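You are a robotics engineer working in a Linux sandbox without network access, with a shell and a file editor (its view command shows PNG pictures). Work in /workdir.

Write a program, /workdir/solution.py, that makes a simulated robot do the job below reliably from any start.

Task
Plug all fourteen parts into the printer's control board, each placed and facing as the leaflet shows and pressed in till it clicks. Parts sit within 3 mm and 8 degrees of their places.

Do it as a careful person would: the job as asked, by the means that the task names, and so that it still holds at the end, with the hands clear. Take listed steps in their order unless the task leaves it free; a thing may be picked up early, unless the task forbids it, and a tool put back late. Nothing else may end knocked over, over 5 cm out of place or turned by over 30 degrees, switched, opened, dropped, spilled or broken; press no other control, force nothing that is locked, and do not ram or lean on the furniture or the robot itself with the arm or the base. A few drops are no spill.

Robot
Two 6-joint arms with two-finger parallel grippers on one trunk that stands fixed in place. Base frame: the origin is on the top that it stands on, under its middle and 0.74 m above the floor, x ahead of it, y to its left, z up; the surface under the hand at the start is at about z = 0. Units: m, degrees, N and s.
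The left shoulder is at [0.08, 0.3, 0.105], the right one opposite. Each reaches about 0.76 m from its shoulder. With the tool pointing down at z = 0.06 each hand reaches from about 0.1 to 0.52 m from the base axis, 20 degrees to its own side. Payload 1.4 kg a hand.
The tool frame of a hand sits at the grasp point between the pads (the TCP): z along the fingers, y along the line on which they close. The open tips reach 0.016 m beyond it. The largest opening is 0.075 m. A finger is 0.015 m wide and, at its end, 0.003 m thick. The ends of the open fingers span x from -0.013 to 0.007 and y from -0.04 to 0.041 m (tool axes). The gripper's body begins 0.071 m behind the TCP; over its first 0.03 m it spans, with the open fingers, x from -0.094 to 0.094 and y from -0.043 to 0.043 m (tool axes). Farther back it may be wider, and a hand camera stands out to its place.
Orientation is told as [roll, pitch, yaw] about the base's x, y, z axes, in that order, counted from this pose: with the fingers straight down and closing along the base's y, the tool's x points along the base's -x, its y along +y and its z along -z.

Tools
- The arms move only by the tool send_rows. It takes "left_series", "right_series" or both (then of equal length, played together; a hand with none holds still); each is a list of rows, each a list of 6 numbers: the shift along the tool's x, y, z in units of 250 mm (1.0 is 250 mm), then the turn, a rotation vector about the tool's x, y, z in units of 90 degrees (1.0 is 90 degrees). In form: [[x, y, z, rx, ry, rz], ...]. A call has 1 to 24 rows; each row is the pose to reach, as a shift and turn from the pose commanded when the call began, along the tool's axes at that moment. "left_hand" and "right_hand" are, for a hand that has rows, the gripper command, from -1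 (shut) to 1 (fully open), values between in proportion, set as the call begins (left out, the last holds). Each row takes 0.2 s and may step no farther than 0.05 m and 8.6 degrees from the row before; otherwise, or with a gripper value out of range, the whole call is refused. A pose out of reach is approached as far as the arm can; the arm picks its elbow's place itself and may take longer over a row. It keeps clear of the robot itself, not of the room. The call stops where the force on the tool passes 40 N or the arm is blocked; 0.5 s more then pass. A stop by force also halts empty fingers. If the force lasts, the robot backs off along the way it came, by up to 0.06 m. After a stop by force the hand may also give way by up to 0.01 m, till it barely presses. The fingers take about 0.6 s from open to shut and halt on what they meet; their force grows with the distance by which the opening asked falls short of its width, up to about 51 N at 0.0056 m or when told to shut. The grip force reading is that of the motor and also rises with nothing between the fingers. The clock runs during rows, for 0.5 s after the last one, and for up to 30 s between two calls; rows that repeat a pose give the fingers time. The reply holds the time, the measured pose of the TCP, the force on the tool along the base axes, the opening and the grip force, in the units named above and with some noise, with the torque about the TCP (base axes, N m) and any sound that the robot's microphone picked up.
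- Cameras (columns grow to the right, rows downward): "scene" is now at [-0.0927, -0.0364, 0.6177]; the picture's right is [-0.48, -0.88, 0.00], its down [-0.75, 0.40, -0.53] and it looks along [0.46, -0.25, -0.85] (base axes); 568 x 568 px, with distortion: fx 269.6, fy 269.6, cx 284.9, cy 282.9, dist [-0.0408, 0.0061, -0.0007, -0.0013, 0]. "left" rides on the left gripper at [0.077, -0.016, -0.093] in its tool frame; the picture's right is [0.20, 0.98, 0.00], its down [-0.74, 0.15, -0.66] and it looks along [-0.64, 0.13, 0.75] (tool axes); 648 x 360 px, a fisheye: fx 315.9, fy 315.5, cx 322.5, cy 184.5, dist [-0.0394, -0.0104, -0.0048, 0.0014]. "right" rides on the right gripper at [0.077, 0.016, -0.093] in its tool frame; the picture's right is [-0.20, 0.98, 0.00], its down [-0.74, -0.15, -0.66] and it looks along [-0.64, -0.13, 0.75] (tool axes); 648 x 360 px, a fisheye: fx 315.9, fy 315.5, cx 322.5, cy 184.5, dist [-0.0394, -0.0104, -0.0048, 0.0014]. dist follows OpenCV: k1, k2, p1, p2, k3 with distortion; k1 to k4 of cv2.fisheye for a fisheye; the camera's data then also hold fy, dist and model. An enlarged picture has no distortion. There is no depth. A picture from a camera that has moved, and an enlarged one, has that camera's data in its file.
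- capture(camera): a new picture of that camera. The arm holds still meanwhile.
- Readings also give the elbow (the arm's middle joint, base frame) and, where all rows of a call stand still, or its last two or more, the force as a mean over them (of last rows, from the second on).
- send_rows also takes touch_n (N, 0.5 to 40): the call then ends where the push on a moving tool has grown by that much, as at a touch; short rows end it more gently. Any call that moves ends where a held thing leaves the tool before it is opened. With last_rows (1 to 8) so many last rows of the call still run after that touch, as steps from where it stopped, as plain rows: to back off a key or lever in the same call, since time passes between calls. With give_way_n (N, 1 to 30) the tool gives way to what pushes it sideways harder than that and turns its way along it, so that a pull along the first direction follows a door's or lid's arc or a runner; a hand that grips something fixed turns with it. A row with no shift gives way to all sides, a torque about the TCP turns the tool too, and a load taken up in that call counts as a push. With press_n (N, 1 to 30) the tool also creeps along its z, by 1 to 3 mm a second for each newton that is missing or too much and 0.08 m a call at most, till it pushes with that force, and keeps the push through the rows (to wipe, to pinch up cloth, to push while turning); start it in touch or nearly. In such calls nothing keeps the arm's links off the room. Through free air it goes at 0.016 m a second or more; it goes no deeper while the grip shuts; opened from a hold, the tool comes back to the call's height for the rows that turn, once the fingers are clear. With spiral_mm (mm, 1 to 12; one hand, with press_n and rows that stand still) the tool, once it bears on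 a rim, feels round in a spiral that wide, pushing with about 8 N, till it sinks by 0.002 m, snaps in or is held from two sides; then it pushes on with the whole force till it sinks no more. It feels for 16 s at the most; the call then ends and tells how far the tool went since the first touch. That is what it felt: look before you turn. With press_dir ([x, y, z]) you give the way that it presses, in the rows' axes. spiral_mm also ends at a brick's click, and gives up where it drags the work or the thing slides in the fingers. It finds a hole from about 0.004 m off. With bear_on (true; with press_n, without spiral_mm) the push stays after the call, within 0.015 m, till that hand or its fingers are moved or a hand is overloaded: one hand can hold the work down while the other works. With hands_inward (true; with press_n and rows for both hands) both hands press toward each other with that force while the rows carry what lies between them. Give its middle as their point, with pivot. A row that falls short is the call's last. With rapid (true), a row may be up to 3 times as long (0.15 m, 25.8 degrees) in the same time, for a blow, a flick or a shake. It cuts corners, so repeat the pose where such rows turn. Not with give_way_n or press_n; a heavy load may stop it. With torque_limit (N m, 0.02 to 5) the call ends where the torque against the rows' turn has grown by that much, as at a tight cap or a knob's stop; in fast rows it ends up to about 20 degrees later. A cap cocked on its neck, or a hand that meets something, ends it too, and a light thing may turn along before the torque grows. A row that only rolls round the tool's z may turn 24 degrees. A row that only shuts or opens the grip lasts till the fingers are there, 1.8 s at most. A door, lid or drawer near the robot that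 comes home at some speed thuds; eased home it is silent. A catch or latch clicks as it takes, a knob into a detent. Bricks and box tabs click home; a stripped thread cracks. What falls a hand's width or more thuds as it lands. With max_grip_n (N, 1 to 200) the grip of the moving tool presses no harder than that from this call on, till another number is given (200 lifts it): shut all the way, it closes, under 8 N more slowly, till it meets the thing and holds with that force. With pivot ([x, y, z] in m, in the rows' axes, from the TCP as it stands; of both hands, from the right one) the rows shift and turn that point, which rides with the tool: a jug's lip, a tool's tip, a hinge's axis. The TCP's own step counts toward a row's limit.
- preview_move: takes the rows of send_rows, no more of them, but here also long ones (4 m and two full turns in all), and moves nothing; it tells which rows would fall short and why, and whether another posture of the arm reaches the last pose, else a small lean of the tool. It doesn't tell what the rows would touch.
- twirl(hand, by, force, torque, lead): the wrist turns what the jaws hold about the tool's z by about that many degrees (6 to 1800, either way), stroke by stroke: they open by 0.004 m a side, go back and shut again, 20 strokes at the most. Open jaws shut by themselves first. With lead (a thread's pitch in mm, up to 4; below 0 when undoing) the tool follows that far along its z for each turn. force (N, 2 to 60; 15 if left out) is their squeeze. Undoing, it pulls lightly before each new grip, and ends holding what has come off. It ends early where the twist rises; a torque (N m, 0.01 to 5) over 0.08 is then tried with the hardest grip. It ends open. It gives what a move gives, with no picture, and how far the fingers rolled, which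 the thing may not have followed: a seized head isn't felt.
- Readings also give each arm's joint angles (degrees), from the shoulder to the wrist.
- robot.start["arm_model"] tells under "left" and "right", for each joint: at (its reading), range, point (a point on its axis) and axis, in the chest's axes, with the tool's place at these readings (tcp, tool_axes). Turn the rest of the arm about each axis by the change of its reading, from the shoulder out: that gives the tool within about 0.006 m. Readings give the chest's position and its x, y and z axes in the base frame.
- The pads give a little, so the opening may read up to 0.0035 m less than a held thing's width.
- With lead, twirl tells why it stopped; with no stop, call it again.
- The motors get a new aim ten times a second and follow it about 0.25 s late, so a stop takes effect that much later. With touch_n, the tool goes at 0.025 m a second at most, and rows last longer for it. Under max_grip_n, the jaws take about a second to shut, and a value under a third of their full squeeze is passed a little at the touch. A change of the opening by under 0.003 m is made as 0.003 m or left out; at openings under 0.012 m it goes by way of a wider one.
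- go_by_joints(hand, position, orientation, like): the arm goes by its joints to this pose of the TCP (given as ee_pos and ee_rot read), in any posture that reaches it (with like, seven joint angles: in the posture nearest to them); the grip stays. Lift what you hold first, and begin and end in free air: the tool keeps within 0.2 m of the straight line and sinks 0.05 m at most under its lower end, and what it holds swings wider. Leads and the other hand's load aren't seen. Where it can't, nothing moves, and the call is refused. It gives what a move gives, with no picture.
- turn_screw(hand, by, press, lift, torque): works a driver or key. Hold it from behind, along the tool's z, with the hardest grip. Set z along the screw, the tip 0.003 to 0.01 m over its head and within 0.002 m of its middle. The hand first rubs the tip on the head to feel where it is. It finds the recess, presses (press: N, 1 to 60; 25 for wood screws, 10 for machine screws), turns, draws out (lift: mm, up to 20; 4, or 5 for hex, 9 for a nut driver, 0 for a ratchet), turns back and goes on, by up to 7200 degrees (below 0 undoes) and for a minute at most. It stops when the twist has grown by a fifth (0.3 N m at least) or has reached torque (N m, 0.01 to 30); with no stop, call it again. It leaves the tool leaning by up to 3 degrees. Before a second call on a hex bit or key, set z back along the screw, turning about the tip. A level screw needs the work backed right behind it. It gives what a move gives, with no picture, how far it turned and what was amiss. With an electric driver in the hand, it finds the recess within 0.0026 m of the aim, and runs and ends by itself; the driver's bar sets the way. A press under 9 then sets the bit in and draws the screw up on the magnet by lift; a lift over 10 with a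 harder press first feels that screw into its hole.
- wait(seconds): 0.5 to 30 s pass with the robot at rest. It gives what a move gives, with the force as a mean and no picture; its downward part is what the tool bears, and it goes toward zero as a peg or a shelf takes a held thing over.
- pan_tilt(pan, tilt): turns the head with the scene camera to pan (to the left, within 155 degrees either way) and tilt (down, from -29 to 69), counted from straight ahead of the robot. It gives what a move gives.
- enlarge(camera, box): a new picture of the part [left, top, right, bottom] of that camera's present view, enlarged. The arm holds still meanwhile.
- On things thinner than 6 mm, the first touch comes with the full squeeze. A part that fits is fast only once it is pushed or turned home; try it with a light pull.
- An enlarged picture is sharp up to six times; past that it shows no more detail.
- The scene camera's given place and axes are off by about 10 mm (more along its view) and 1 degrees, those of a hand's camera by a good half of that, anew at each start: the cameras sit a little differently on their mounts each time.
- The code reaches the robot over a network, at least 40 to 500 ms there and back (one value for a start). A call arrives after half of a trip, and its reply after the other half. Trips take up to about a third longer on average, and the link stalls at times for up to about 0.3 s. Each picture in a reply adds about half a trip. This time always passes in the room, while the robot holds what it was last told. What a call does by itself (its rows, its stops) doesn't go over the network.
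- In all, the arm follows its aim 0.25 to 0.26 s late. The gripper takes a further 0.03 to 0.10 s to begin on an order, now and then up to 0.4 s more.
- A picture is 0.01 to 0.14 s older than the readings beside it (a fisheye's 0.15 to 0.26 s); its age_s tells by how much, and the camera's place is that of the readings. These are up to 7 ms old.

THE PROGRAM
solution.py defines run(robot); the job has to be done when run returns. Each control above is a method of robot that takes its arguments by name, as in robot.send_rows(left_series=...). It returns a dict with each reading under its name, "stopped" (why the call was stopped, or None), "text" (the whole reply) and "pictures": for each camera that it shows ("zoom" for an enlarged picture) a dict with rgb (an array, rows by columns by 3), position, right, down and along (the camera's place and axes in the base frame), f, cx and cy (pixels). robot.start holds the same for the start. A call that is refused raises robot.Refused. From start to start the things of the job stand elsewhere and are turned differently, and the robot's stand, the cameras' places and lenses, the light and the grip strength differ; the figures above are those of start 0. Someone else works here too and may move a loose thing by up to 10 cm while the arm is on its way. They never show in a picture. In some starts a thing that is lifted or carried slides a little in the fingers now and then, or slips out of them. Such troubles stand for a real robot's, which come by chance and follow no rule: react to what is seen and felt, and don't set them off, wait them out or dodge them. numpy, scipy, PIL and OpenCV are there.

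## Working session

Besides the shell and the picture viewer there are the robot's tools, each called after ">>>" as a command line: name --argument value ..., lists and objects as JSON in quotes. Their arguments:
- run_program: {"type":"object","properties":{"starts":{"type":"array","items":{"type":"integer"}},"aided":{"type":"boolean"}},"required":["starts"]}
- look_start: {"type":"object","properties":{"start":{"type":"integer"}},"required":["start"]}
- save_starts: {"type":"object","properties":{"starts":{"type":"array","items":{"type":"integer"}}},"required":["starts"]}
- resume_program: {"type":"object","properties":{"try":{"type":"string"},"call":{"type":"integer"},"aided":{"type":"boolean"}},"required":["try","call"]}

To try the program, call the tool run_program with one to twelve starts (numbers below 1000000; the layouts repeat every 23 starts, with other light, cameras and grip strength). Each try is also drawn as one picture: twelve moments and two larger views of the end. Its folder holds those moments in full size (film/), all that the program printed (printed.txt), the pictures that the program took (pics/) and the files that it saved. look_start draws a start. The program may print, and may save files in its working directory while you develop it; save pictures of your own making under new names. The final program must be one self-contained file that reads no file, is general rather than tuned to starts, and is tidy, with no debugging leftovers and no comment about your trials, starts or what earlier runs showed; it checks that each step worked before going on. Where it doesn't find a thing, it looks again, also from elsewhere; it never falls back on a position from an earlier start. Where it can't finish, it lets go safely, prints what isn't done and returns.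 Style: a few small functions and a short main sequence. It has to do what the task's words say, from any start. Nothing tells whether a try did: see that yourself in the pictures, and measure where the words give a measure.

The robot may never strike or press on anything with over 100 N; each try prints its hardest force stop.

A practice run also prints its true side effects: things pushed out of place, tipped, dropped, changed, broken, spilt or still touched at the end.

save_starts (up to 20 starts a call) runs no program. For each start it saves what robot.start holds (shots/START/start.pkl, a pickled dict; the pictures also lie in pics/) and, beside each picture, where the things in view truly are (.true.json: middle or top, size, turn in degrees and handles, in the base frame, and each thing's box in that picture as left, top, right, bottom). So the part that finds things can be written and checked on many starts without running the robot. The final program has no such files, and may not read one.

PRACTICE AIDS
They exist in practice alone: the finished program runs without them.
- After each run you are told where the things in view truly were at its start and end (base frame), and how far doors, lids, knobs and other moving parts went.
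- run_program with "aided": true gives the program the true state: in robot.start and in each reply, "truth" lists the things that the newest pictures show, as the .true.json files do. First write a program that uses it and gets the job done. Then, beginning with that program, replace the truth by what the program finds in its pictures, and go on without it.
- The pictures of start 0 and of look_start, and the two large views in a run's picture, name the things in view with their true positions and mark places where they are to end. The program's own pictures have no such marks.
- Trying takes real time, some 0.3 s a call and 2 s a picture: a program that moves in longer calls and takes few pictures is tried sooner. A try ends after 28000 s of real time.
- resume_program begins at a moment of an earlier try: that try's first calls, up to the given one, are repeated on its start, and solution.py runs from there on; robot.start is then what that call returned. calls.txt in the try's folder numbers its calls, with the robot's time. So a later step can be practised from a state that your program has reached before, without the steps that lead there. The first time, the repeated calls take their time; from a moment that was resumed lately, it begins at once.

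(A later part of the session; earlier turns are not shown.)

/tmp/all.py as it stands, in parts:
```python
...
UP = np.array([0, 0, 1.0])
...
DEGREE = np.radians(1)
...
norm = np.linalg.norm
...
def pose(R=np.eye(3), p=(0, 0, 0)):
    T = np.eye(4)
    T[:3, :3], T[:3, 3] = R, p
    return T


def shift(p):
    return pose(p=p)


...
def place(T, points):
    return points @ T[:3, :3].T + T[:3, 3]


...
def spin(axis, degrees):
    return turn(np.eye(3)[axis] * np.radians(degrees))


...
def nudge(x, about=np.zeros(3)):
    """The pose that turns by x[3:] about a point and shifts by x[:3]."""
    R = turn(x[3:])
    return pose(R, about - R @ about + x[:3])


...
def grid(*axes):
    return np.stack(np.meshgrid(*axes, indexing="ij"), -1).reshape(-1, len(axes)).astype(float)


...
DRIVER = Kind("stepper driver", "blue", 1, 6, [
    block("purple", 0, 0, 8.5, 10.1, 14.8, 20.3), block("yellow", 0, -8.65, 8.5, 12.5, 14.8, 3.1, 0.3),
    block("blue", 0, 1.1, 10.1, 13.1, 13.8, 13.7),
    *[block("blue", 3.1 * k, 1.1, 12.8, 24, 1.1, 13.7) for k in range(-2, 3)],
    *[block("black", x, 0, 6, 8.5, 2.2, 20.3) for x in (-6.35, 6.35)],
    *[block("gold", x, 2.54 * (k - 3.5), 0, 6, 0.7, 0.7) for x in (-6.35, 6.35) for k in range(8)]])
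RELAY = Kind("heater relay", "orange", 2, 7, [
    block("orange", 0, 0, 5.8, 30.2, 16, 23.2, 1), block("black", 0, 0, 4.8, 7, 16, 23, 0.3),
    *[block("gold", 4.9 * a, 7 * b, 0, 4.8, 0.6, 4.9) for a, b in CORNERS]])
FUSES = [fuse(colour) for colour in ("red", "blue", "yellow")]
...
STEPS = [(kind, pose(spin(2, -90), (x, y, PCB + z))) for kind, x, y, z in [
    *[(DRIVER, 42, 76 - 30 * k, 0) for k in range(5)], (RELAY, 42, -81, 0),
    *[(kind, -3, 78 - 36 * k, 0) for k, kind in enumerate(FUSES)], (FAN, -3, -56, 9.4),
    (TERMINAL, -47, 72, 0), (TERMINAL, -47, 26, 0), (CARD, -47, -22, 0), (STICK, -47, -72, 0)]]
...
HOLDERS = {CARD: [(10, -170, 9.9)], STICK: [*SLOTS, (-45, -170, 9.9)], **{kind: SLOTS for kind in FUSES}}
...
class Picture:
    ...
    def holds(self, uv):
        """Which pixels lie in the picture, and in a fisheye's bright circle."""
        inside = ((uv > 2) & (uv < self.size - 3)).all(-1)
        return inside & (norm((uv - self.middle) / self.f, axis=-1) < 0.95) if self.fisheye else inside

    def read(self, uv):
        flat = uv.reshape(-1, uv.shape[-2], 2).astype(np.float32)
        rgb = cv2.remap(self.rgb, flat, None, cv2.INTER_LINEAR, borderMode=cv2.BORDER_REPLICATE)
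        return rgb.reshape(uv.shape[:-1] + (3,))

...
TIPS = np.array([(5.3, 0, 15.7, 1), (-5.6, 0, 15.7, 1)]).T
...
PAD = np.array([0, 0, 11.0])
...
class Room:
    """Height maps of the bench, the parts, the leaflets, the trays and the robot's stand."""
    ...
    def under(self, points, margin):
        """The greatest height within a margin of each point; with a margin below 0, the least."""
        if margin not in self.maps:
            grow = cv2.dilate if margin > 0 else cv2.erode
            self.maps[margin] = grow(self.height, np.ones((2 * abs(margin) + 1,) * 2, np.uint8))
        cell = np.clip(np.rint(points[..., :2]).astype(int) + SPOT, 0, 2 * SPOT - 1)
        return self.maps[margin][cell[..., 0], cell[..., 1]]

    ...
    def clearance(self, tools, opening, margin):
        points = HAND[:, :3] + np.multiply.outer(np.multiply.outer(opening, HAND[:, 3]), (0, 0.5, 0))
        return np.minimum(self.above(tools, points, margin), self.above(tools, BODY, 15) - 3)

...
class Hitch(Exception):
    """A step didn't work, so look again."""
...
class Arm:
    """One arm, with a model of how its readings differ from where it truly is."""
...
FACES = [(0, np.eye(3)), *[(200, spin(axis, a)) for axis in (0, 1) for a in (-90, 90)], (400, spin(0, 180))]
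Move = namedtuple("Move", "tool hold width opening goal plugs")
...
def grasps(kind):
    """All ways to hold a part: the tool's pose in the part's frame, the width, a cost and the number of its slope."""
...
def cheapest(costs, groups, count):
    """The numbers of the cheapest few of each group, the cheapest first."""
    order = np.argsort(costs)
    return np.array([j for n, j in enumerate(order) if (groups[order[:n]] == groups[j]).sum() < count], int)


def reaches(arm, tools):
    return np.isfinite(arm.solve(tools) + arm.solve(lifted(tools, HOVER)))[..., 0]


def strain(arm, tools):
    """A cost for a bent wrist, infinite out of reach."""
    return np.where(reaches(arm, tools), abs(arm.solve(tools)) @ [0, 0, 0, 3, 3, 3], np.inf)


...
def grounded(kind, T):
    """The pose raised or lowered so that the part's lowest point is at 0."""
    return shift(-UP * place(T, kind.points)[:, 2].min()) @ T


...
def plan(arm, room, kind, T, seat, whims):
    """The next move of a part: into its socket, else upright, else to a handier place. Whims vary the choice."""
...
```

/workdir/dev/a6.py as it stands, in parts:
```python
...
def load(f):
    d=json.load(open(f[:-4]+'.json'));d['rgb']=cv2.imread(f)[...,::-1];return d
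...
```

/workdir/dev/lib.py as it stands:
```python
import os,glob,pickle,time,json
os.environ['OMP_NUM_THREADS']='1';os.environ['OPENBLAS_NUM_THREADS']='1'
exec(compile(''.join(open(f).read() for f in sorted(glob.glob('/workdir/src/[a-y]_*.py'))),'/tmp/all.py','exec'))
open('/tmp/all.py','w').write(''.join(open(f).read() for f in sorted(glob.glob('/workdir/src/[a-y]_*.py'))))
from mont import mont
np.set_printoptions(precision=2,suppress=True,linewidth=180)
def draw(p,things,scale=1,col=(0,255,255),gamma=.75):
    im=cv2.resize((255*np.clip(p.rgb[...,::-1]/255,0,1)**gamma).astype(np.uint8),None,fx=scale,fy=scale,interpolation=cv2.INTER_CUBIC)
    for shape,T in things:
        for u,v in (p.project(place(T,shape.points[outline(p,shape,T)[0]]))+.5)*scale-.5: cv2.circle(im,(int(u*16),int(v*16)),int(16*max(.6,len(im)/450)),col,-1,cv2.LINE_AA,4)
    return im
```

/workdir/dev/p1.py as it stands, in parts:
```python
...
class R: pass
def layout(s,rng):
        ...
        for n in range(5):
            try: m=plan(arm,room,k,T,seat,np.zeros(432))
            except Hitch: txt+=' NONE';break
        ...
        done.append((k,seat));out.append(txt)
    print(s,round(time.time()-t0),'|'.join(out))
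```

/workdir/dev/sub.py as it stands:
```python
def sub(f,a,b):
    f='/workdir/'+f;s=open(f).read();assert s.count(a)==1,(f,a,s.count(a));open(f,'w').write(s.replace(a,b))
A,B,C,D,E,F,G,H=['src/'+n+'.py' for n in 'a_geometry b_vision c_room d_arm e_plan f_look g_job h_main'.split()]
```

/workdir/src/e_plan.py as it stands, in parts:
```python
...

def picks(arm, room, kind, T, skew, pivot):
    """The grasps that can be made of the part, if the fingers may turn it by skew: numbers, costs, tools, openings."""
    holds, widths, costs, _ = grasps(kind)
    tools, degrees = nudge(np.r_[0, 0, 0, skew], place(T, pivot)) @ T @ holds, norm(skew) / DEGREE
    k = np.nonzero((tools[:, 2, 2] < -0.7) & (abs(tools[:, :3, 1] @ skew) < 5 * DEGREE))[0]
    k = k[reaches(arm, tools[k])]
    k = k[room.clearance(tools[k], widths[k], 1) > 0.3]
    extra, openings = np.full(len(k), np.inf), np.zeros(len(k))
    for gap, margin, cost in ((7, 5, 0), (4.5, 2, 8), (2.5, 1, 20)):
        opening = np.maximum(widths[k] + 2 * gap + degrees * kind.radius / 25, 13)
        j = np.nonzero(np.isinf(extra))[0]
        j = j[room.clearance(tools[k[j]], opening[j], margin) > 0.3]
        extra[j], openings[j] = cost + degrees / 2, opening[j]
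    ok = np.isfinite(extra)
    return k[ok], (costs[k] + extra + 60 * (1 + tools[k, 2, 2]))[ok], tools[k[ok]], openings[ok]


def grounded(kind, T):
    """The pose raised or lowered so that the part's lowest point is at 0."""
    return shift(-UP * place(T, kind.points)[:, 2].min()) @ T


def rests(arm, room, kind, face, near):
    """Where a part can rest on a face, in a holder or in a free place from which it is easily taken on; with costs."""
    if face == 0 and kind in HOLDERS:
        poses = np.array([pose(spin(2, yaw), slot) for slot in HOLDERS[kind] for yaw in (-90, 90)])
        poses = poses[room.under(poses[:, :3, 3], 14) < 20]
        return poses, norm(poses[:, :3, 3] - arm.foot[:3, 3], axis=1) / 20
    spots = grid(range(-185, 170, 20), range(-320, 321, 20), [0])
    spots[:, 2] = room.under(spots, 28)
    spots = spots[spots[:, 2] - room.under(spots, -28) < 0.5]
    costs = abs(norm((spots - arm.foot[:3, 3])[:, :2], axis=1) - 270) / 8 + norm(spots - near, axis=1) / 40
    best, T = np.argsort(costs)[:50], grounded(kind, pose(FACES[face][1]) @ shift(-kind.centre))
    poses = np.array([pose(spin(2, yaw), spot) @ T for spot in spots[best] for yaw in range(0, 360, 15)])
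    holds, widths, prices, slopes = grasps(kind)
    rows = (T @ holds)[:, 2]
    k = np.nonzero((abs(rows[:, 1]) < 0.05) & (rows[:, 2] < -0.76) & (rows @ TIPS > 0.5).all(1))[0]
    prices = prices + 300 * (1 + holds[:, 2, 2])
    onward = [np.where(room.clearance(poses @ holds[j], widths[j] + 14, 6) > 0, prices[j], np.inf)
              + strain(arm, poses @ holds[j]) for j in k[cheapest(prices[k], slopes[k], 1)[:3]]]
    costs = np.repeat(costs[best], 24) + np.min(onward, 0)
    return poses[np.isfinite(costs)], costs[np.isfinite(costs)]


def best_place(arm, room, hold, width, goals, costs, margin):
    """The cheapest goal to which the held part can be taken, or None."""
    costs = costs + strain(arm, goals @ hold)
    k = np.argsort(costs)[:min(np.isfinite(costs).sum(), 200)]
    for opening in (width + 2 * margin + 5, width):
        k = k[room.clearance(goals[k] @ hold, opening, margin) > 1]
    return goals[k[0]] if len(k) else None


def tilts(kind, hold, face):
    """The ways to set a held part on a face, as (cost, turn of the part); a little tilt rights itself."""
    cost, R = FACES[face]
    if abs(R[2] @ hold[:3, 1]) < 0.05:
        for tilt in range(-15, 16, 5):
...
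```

```bash
cd /workdir/dev && python3 - <<'E'
from sub import *
s=open('../'+E).read()
s=s[:s.index('def picks')]+'''def grounded(kind, T):
    """The pose raised or lowered so that the part's lowest point is at 0."""
    return shift(-UP * place(T, kind.points)[:, 2].min()) @ T


class Planner:
    """Finds moves for a part at the pose T, among the things in the room."""

    def __init__(self, arm, room, kind, T):
        self.arm, self.room, self.kind, self.T = arm, room, kind, T
        self.holds, self.widths, self.costs, self.slopes = grasps(kind)
        self.rests = cache(self.rests)

    def picks(self, tools):
        """Which of the grasps can be made with the tool at these poses: numbers, costs, tools and openings."""
        skew = np.arccos(np.clip(((self.T @ self.holds) * tools)[:, :3, 1].sum(1), -1, 1)) / DEGREE
        k = np.nonzero(tools[:, 2, 2] < -0.7)[0]
        k = k[reaches(self.arm, tools[k])]
        k = k[self.room.clearance(tools[k], self.widths[k], 1) > 0.3]
        extra, openings = np.full(len(k), np.inf), np.zeros(len(k))
        for gap, margin, cost in ((7, 5, 0), (4.5, 2, 8), (2.5, 1, 20)):
            opening = np.maximum(self.widths[k] + 2 * gap + skew[k] * self.kind.radius / 50, 13)
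            j = np.nonzero(np.isinf(extra))[0]
            j = j[self.room.clearance(tools[k[j]], opening[j], margin) > 0.3]
            extra[j], openings[j] = cost + skew[k[j]] / 2, opening[j]
        ok = np.isfinite(extra)
        return k[ok], (self.costs[k] + extra + 60 * (1 + tools[k, 2, 2]))[ok], tools[k[ok]], openings[ok]

    def best_goal(self, k, goals, costs, margin):
        """The cheapest of the goals to which grasp k can take the part, or None."""
        tools = goals @ self.holds[k]
        costs = costs + strain(self.arm, tools)
        j = np.argsort(costs)[:min(np.isfinite(costs).sum(), 200)]
        for opening in (self.widths[k] + 2 * margin + 5, self.widths[k]):
            j = j[self.room.clearance(tools[j], opening, margin) > 0.5]
        return goals[j[0]] if len(j) else None

    def tilts(self, k, face):
        """The ways to set the part on a face, as (cost, its tilt); a little tilt rights itself."""
        (cost, R), kind, hold = FACES[face], self.kind, self.holds[k]
        for tilt in range(-10, 11, 5) if abs(R[2] @ hold[:3, 1]) < 0.05 else ():
            lean = nudge(np.r_[0, 0, 0, hold[:3, 1] * tilt * DEGREE], UP * kind.depth / 2)
            down = R[2] @ (lean @ hold)[:3, 2]
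            if down < -0.73:
                sunk = (kind.points @ R[2]).min() - (place(lean, kind.points) @ R[2]).min()
                yield cost + tilt ** 2 / 8 + 60 * (1 + down), shift(R[2] * sunk) @ lean

    def set_down(self, k, costs, faces):
        """The cheapest way to set the part on one of the faces with one of the grasps k: cost, which, goal."""
        options = [(cost + costs[j], j, face, lean) for j in cheapest(costs, self.slopes[k], 4)
                   for face in faces for cost, lean in self.tilts(k[j], face)]
        for cost, j, face, lean in sorted(options, key=lambda option: option[0]):
            poses, prices = self.rests(face)
            goal = self.best_goal(k[j], poses @ lean, prices, 1 if face == 0 and self.kind in HOLDERS else 5)
            if goal is not None:
                return cost, j, goal
        return np.inf, None, None

    def onward(self, face, T):
        """The best grasps of the part as it lies at T, with the cost of what they lead to."""
        rows = (T @ self.holds)[:, 2]
        k = np.nonzero((abs(rows[:, 1]) < 0.05) & (rows[:, 2] < -0.76) & (rows @ TIPS > 0.5).all(1))[0]
        costs = self.costs[k] + 300 * (1 + self.holds[k, 2, 2])
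        for j in cheapest(costs, self.slopes[k], 1)[:4]:
            yield k[j], costs[j] + (min(self.set_down(k[j:j + 1], [0], [0])[0], 300) if face else 0)

    def rests(self, face):
        """Where the part can rest on a face, with costs: in a holder, or in a free place where it is handy."""
        room, foot = self.room, self.arm.foot[:3, 3]
        if face == 0 and self.kind in HOLDERS:
            poses = np.array([pose(spin(2, yaw), slot) for slot in HOLDERS[self.kind] for yaw in (-90, 90)])
            poses = poses[room.under(poses[:, :3, 3], 14) < 20]
            return poses, norm(poses[:, :3, 3] - foot, axis=1) / 20
        spots = grid(range(-185, 170, 20), range(-320, 321, 20), [0])
        spots[:, 2] = room.under(spots, 28)
        spots = spots[spots[:, 2] - room.under(spots, -28) < 0.5]
        costs = abs(norm(spots - foot, axis=1) - 270) / 8 + norm(spots - self.T[:3, 3], axis=1) / 40
        best, T = np.argsort(costs)[:50], grounded(self.kind, pose(FACES[face][1]) @ shift(-self.kind.centre))
        poses = np.array([pose(spin(2, yaw), spot) @ T for spot in spots[best] for yaw in range(0, 360, 15)])
        onward = [np.where(room.clearance(poses @ self.holds[k], self.widths[k] + 14, 6) > 0, cost, np.inf)
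                  + strain(self.arm, poses @ self.holds[k]) for k, cost in self.onward(face, T)]
        costs = np.repeat(costs[best], 24) + np.min(onward, 0)
        return poses[np.isfinite(costs)], costs[np.isfinite(costs)]

    def attempts(self):
        """The tool's poses for all grasps: square to the part, then ever more askew, so that the fingers turn it."""
        tools, pivot = self.T @ self.holds, place(self.T, UP * self.kind.depth / 2)
        righted = nudge(np.r_[0, 0, 0, np.cross(self.T[:3, 2], UP)], pivot) @ tools
        yield [righted[..., :] if self.T[2, 2] > 0.995 else tools, righted][:1 + (self.T[2, 2] > 0.9)]
        for rolls, yaws in (((-10, 0, 10), (-20, 0, 20)), ((-22, 22), (-35, -15, 0, 15, 35))):
            yield [tools @ nudge(np.radians([0, 0, 0, roll, 0, yaw]), PAD) for roll, yaw in product(rolls, yaws)]

    def next_move(self, seat, whims):
        """Into the socket, else upright, else to a handier place. The whims vary the choice."""
        for attempt in self.attempts():
            k, costs, tools, openings = map(np.concatenate, zip(*map(self.picks, attempt)))
            costs, slant = costs + whims[self.slopes[k]], 1 + self.holds[k, 2, 2]
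            for j in np.argsort(costs + 3000 * slant + 1e4 * (slant > 0.02))[:(slant <= 0.02).sum()]:
                goal = self.best_goal(k[j], shift(UP) @ seat @ self.kind.turns, 0, 1)
                if goal is not None:
                    return Move(tools[j], self.holds[k[j]], self.widths[k[j]], openings[j], shift(-UP) @ goal, True)
            _, j, goal = self.set_down(k, costs, range(len(FACES)))
            if goal is not None:
                return Move(tools[j], self.holds[k[j]], self.widths[k[j]], openings[j], goal, False)
        raise Hitch("the fingers can't get at the part")
'''
s=s.replace('''        yield [righted[..., :] if self.T[2, 2] > 0.995 else tools, righted][:1 + (self.T[2, 2] > 0.9)]
''','''        yield [righted] * int(self.T[2, 2] > 0.96) or [tools]
''')
open('../'+E,'w').write(s)
s=open('p1.py').read()
s=s.replace("plan(arm,room,k,T,seat,np.zeros(432))","Planner(arm,room,k,T).next_move(seat,np.zeros(432))")
s=s.replace("    print(s,round","    out=[t for t in out if len(t.split())>4 or 'NO' in t or '-v' in os.environ.get('V','')];print(s,round")
open('p1.py','w').write(s)
E
(python3 p1.py 0 1 2 3 4 5 6 7 8 9 > /tmp/p1a.txt 2>&1 &) ; python3 p1.py 10 11 12 13 14 15 16 17 18 19 > /tmp/p1b.txt 2>&1; sleep 8; cat /tmp/p1a.txt /tmp/p1b.txt;  V=-v python3 p1.py 1 3
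```

```text
1 21 step@354 Uy40/40t10 Px0/0z6|step@304 Lz15/0t0 Uy40/40t10 Py0/0z14|step@236 Uy45/40t5 Py0/0z14|step@245 Ly0/0t0 Uy40/40t10 Px0/0z6|step@254 Uy34/35t5 Px0/0z6|heat@351 Uy40/40t10 Py0/0z7|red@393 Lx0/0t0 Lx0/0t0 Lx0/0t0 Lx0/0t0 Lx0/0t0|blue@384 Ux40/40t10 Px0/0z9|yell@347 Ux40/40t10 Px0/0z8|boar@369 Py0/0z-2|term@82 Lz30/15t0 Ux40/40t10 Py0/0z7|term@264 Lx0/0t0 Ux45/40t5 Py0/0z7|wire@302 Py0/0z8|firm@267 Px0/0z13
3 9 step@478 Uy40/40t10 Py0/0z14|step@545 Ly30/30t0 Uy40/40t10 Px0/0z6|step@392 Ly0/0t0 Uy40/40t10 Px0/0z6|step@477 Ly5/5t0 Uy40/40t10 Px0/0z6|step@336 Ly0/0t0 Uy40/40t10 Px0/0z6|heat@297 Ly5/5t0 Uy40/40t10 Px0/0z7|red@373 Lx0/0t0 Lx0/0t0 Lx0/0t0 Lx0/0t0 Lx0/0t0|blue@494 Lx5/5t0 Ux40/40t10 Px0/0z9|yell@361 Lx0/0t0 Ux40/40t10 Px0/0z9|boar@233 Py0/0z-2|term@117 Lz0/0t0 Ux40/40t10 Px0/0z7|term@104 Lz12/5t0 Ux40/40t10 Px0/0z7|wire@208 Px0/0z9|firm@154 Py0/0z12bash:  3919 Killed                     python3 p1.py 10 11 12 13 14 15 16 17 18 19 > /tmp/p1b.txt 2>&1
```

```bash
cd /workdir/dev && python3 - <<'E'
from sub import *
sub(E,'''        self.rests = cache(self.rests)
''','''        self.places = {}
''')
sub(E,'''            poses, prices = self.rests(face)
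''','''            if face not in self.places:
                self.places[face] = self.rests(face)
            poses, prices = self.places[face]
''')
E
cat > p3.py <<'E'
from p1 import *
for s in (1,3):
    rng=np.random.default_rng(s);o,parts=layout(s,rng);r=R();r.start=pickle.load(open(f'../shots/{s}/start.pkl','rb'));arm=Arm(r,'right',o)
    k=FUSES[0];T=[p[1] for p in parts if p[0] is k][0];rest=[p for p in parts if p[0] not in(DRIVER,RELAY,k)];room=Room(o,rest+STEPS[:6])
    print([(p[0].name,p[1][:3,3].round()) for p in rest])
    P=Planner(arm,room,k,T);print(P.rests(0)[0][:,:3,3])
    G=grounded(k,pose(FACES[1][1])@shift(-k.centre))
    for j,c in P.onward(1,G): print(P.holds[j][:3,2],P.holds[j][:3,0],place(P.holds[j],PAD),P.costs[j],c,(G@P.holds[j])[2]@TIPS)
E
python3 p3.py
```

```text
[('blue fuse', array([114., 274.,  11.])), ('yellow fuse', array([148.,  17.,  11.])), ('terminal block', array([-138.,  106.,    7.])), ('terminal block', array([-56., 273.,  15.])), ('wireless card', array([  10., -170.,   10.])), ('firmware stick', array([ -45., -170.,   10.])), ('board fan', array([  10., -255.,   15.]))]
[[ 15.  170.    9.9]
 [ 15.  170.    9.9]
 [ 15.  215.    9.9]
 [ 15.  215.    9.9]
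 [ 15.  260.    9.9]
 [ 15.  260.    9.9]]
[ 0.    0.77 -0.64] [ 0.   -0.64 -0.77] [ 0.   -4.99  9.72] 13.630125928930704 420.7938430229689 [7.55 0.54]
[ 0.    0.77 -0.64] [-0.    0.64  0.77] [ 0.   -4.99  9.72] 25.347027281807943 432.5107443758461 [0.74 7.74]
[ 0.    0.82 -0.57] [ 0.   -0.57 -0.82] [ 0.   -5.08  5.68] 14.977648053994983 442.90471714868113 [7.02 0.77]
[ 0.    0.82 -0.57] [-0.    0.57  0.82] [ 0.   -4.91 12.89] 26.2821130667634 454.2091821614496 [0.77 7.03]
[('blue fuse', array([ 49., 279.,  13.])), ('yellow fuse', array([ 21., 137.,  11.])), ('terminal block', array([-144.,  -45.,    7.])), ('terminal block', array([-105., -104.,    7.])), ('wireless card', array([  10., -170.,   10.])), ('firmware stick', array([ -45., -170.,   10.])), ('board fan', array([  10., -255.,   15.]))]
[[ 15.  170.    9.9]
 [ 15.  170.    9.9]
 [ 15.  215.    9.9]
 [ 15.  215.    9.9]
 [ 15.  260.    9.9]
 [ 15.  260.    9.9]]
[ 0.    0.77 -0.64] [ 0.   -0.64 -0.77] [ 0.   -4.99  9.72] 13.630125928930704 420.7938430229689 [7.55 0.54]
[ 0.    0.77 -0.64] [-0.    0.64  0.77] [ 0.   -4.99  9.72] 25.347027281807943 432.5107443758461 [0.74 7.74]
[ 0.    0.82 -0.57] [ 0.   -0.57 -0.82] [ 0.   -5.08  5.68] 14.977648053994983 442.90471714868113 [7.02 0.77]
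[ 0.    0.82 -0.57] [-0.    0.57  0.82] [ 0.   -4.91 12.89] 26.2821130667634 454.2091821614496 [0.77 7.03]
```

```bash
cd /workdir/dev && python3 - <<'E'
from sub import *
sub(E,'''        costs = self.costs[k] + 300 * (1 + self.holds[k, 2, 2])
        for j in cheapest(costs, self.slopes[k], 1)[:4]:
            yield k[j], costs[j] + (min(self.set_down(k[j:j + 1], [0], [0])[0], 300) if face else 0)
''','''        costs = self.costs + 300 * (1 + self.holds[:, 2, 2])
        for best in k[cheapest(costs[k], self.slopes[k], 1)[:4]]:
            alike = k[self.slopes[k] == self.slopes[best]]
            cost, j, goal = self.set_down(alike, costs[alike], [0] if face else [])
            yield (best, costs[best] + 300) if goal is None else (alike[j], cost)
''')
E
(python3 p1.py 0 1 2 3 4 5 6 7 8 9 > /tmp/p1a.txt 2>&1 &) ; python3 p1.py 10 11 12 13 14 15 16 17 18 19 > /tmp/p1b.txt 2>&1; sleep 8; cat /tmp/p1a.txt /tmp/p1b.txt
```

```text
0 20 red@329 Lx0/0t0 Lx0/0t0 Lx0/0t0 Lx0/0t0 Lx0/0t0|blue@285 Lx0/0t0 Lx0/0t0 Ux40/40t10 Px0/0z9|yell@335 Lx0/0t0 Lx0/0t0 Lx0/0t0 Lx0/0t0 Lx0/0t0
1 9 red@393 Lx0/0t0 Lx0/0t0 Lx0/0t0 Lx0/0t0 Lx0/0t0
2 11 red@468 Lx5/5t0 Lx0/0t0 Lx0/0t0 Lx0/0t0 Lx0/0t0|blue@404 Lx0/0t0 Lx0/0t0 Lx0/0t0 Lx0/0t0 Lx0/0t0|yell@283 Lx0/0t0 Lx0/0t0 Lx0/0t0 Lx0/0t0 Lx0/0t0
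3 10 blue@494 Lx5/5t0 Lx0/0t0 Lx0/0t0 Lx0/0t0 Lx0/0t0|yell@361 Lx0/0t0 Lx0/0t0 Lx0/0t0 Lx0/0t0 Lx0/0t0
4 9 blue@337 Lx0/0t0 Lx0/0t0 Lx0/0t0 Lx0/0t0 Lx0/0t0|yell@361 Lx0/0t0 Lx0/0t0 Lx0/0t0 Lx0/0t0 Lx0/0t0
5 11 red@312 Lx5/5t0 Lx0/0t0 Lx0/0t0 Lx0/0t0 Lx0/0t0|blue@381 Lx0/0t0 Lx0/0t0 Lx0/0t0 Lx0/0t0 Lx0/0t0|yell@313 Lx0/0t0 Lx0/0t0 Lx0/0t0 Lx0/0t0 Lx0/0t0
6 9 red@362 Lx0/0t0 Lx0/0t0 Ux40/40t10 Px0/0z9|blue@385 Lx0/0t0 Lx0/0t0 Lx0/0t0 Lx0/0t0 Lx0/0t0|yell@338 Lx0/0t0 Lx0/0t0 Ux40/40t10 Px0/0z9
7 10 red@411 Lx5/0t5 Lx0/0t0 Lx0/0t0 Lx0/0t0 Lx0/0t0|yell@284 Lx5/0t5 Lx0/0t0 Lx0/0t0 Lx0/0t0 Lx0/0t0
8 10 red@375 Lx5/5t0 Lx0/0t0 Lx0/0t0 Lx0/0t0 Lx0/0t0|blue@393 Lx0/0t0 Lx0/0t0 Lx0/0t0 Lx0/0t0 Lx0/0t0|yell@355 Lx0/0t0 Lx0/0t0 Lx0/0t0 Lx0/0t0 Lx0/0t0
9 10 red@311 Lx0/0t0 Lx0/0t0 Lx0/0t0 Lx0/0t0 Lx0/0t0|blue@309 Lx0/0t0 Lx0/0t0 Lx0/0t0 Lx0/0t0 Lx0/0t0
10 23 red@397 Lz0/0t0 Lx0/0t0 Lx0/0t0 Lx0/0t0 Lx0/0t0|blue@491 Lz10/0t0 Lx0/0t0 Lx0/0t0 Lx0/0t0 Lx0/0t0|yell@438 Lx5/5t0 Lx0/0t0 Lx0/0t0 Lx0/0t0 Lx0/0t0|term@208 Ux45/35t10 Ux0/0t0 Ux0/0t0 Ux0/0t0 Ux0/0t0
11 11 red@402 Lx0/0t0 Lx0/0t0 Lx0/0t0 Lx0/0t0 Lx0/0t0|blue@468 Lx0/0t0 Lx0/0t0 Lx0/0t0 Lx0/0t0 Lx0/0t0|yell@379 Lx0/0t0 Lx0/0t0 Lx0/0t0 Lx0/0t0 Lx0/0t0
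12 11 red@211 Lx10/10t0 Lx0/0t0 Ux40/40t10 Px0/0z9|blue@274 Lx0/0t0 Lx0/0t0 Lx0/0t0 Lx0/0t0 Lx0/0t0|yell@367 Lx0/0t0 Lx0/0t0 Lx0/0t0 Lx0/0t0 Lx0/0t0
13 10 blue@350 Lx5/5t0 Lx0/0t0 Lx0/0t0 Lx0/0t0 Lx0/0t0
14 11 red@221 Lx0/0t0 Lx0/0t0 Lx0/0t0 Lx0/0t0 Lx0/0t0|blue@412 Lx0/0t0 Lx0/0t0 Lx0/0t0 Lx0/0t0 Lx0/0t0|yell@356 Lx10/10t0 Lx0/0t0 Lx0/0t0 Lx0/0t0 Lx0/0t0
15 11 red@360 Lx5/5t0 Lx0/0t0 Lx0/0t0 Lx0/0t0 Lx0/0t0|blue@361 Lx11/10t0 Lx0/0t0 Lx0/0t0 Lx0/0t0 Lx0/0t0
16 13 red@447 Lx0/0t0 Lx0/0t0 Lx0/0t0 Lx0/0t0 Lx0/0t0|blue@544 Lx34/25t5 Ly40/40t10 Ly0/0t0 Ly0/0t0 Ly0/0t0|yell@467 Lx5/5t0 Lx0/0t0 Lx0/0t0 Lx0/0t0 Lx0/0t0|term@303 Lx0/0t0 Ux40/40t10 Uy0/0t0 Px5/5z7
17 11 red@391 Lx0/0t0 Lx0/0t0 Lx0/0t0 Lx0/0t0 Lx0/0t0|blue@412 Lx0/0t0 Lx0/0t0 Lx0/0t0 Lx0/0t0 Lx0/0t0|yell@421 Lx5/5t0 Lx0/0t0 Lx0/0t0 Lx0/0t0 Lx0/0t0
18 9 red@265 Lx2/5t0 Lx0/0t0 Lx0/0t0 Ux40/40t10 Px0/0z9|yell@358 Lx0/0t0 Lx0/0t0 Lx0/0t0 Ux40/40t10 Px0/0z9
19 10 red@344 Lx0/0t0 Lx0/0t0 Lx0/0t0 Lx0/0t0 Lx0/0t0|blue@323 Lx5/5t0 Lx0/0t0 Lx0/0t0 Lx0/0t0 Lx0/0t0|yell@382 Lx0/0t0 Lx0/0t0 Lx0/0t0 Lx0/0t0 Lx0/0t0
```

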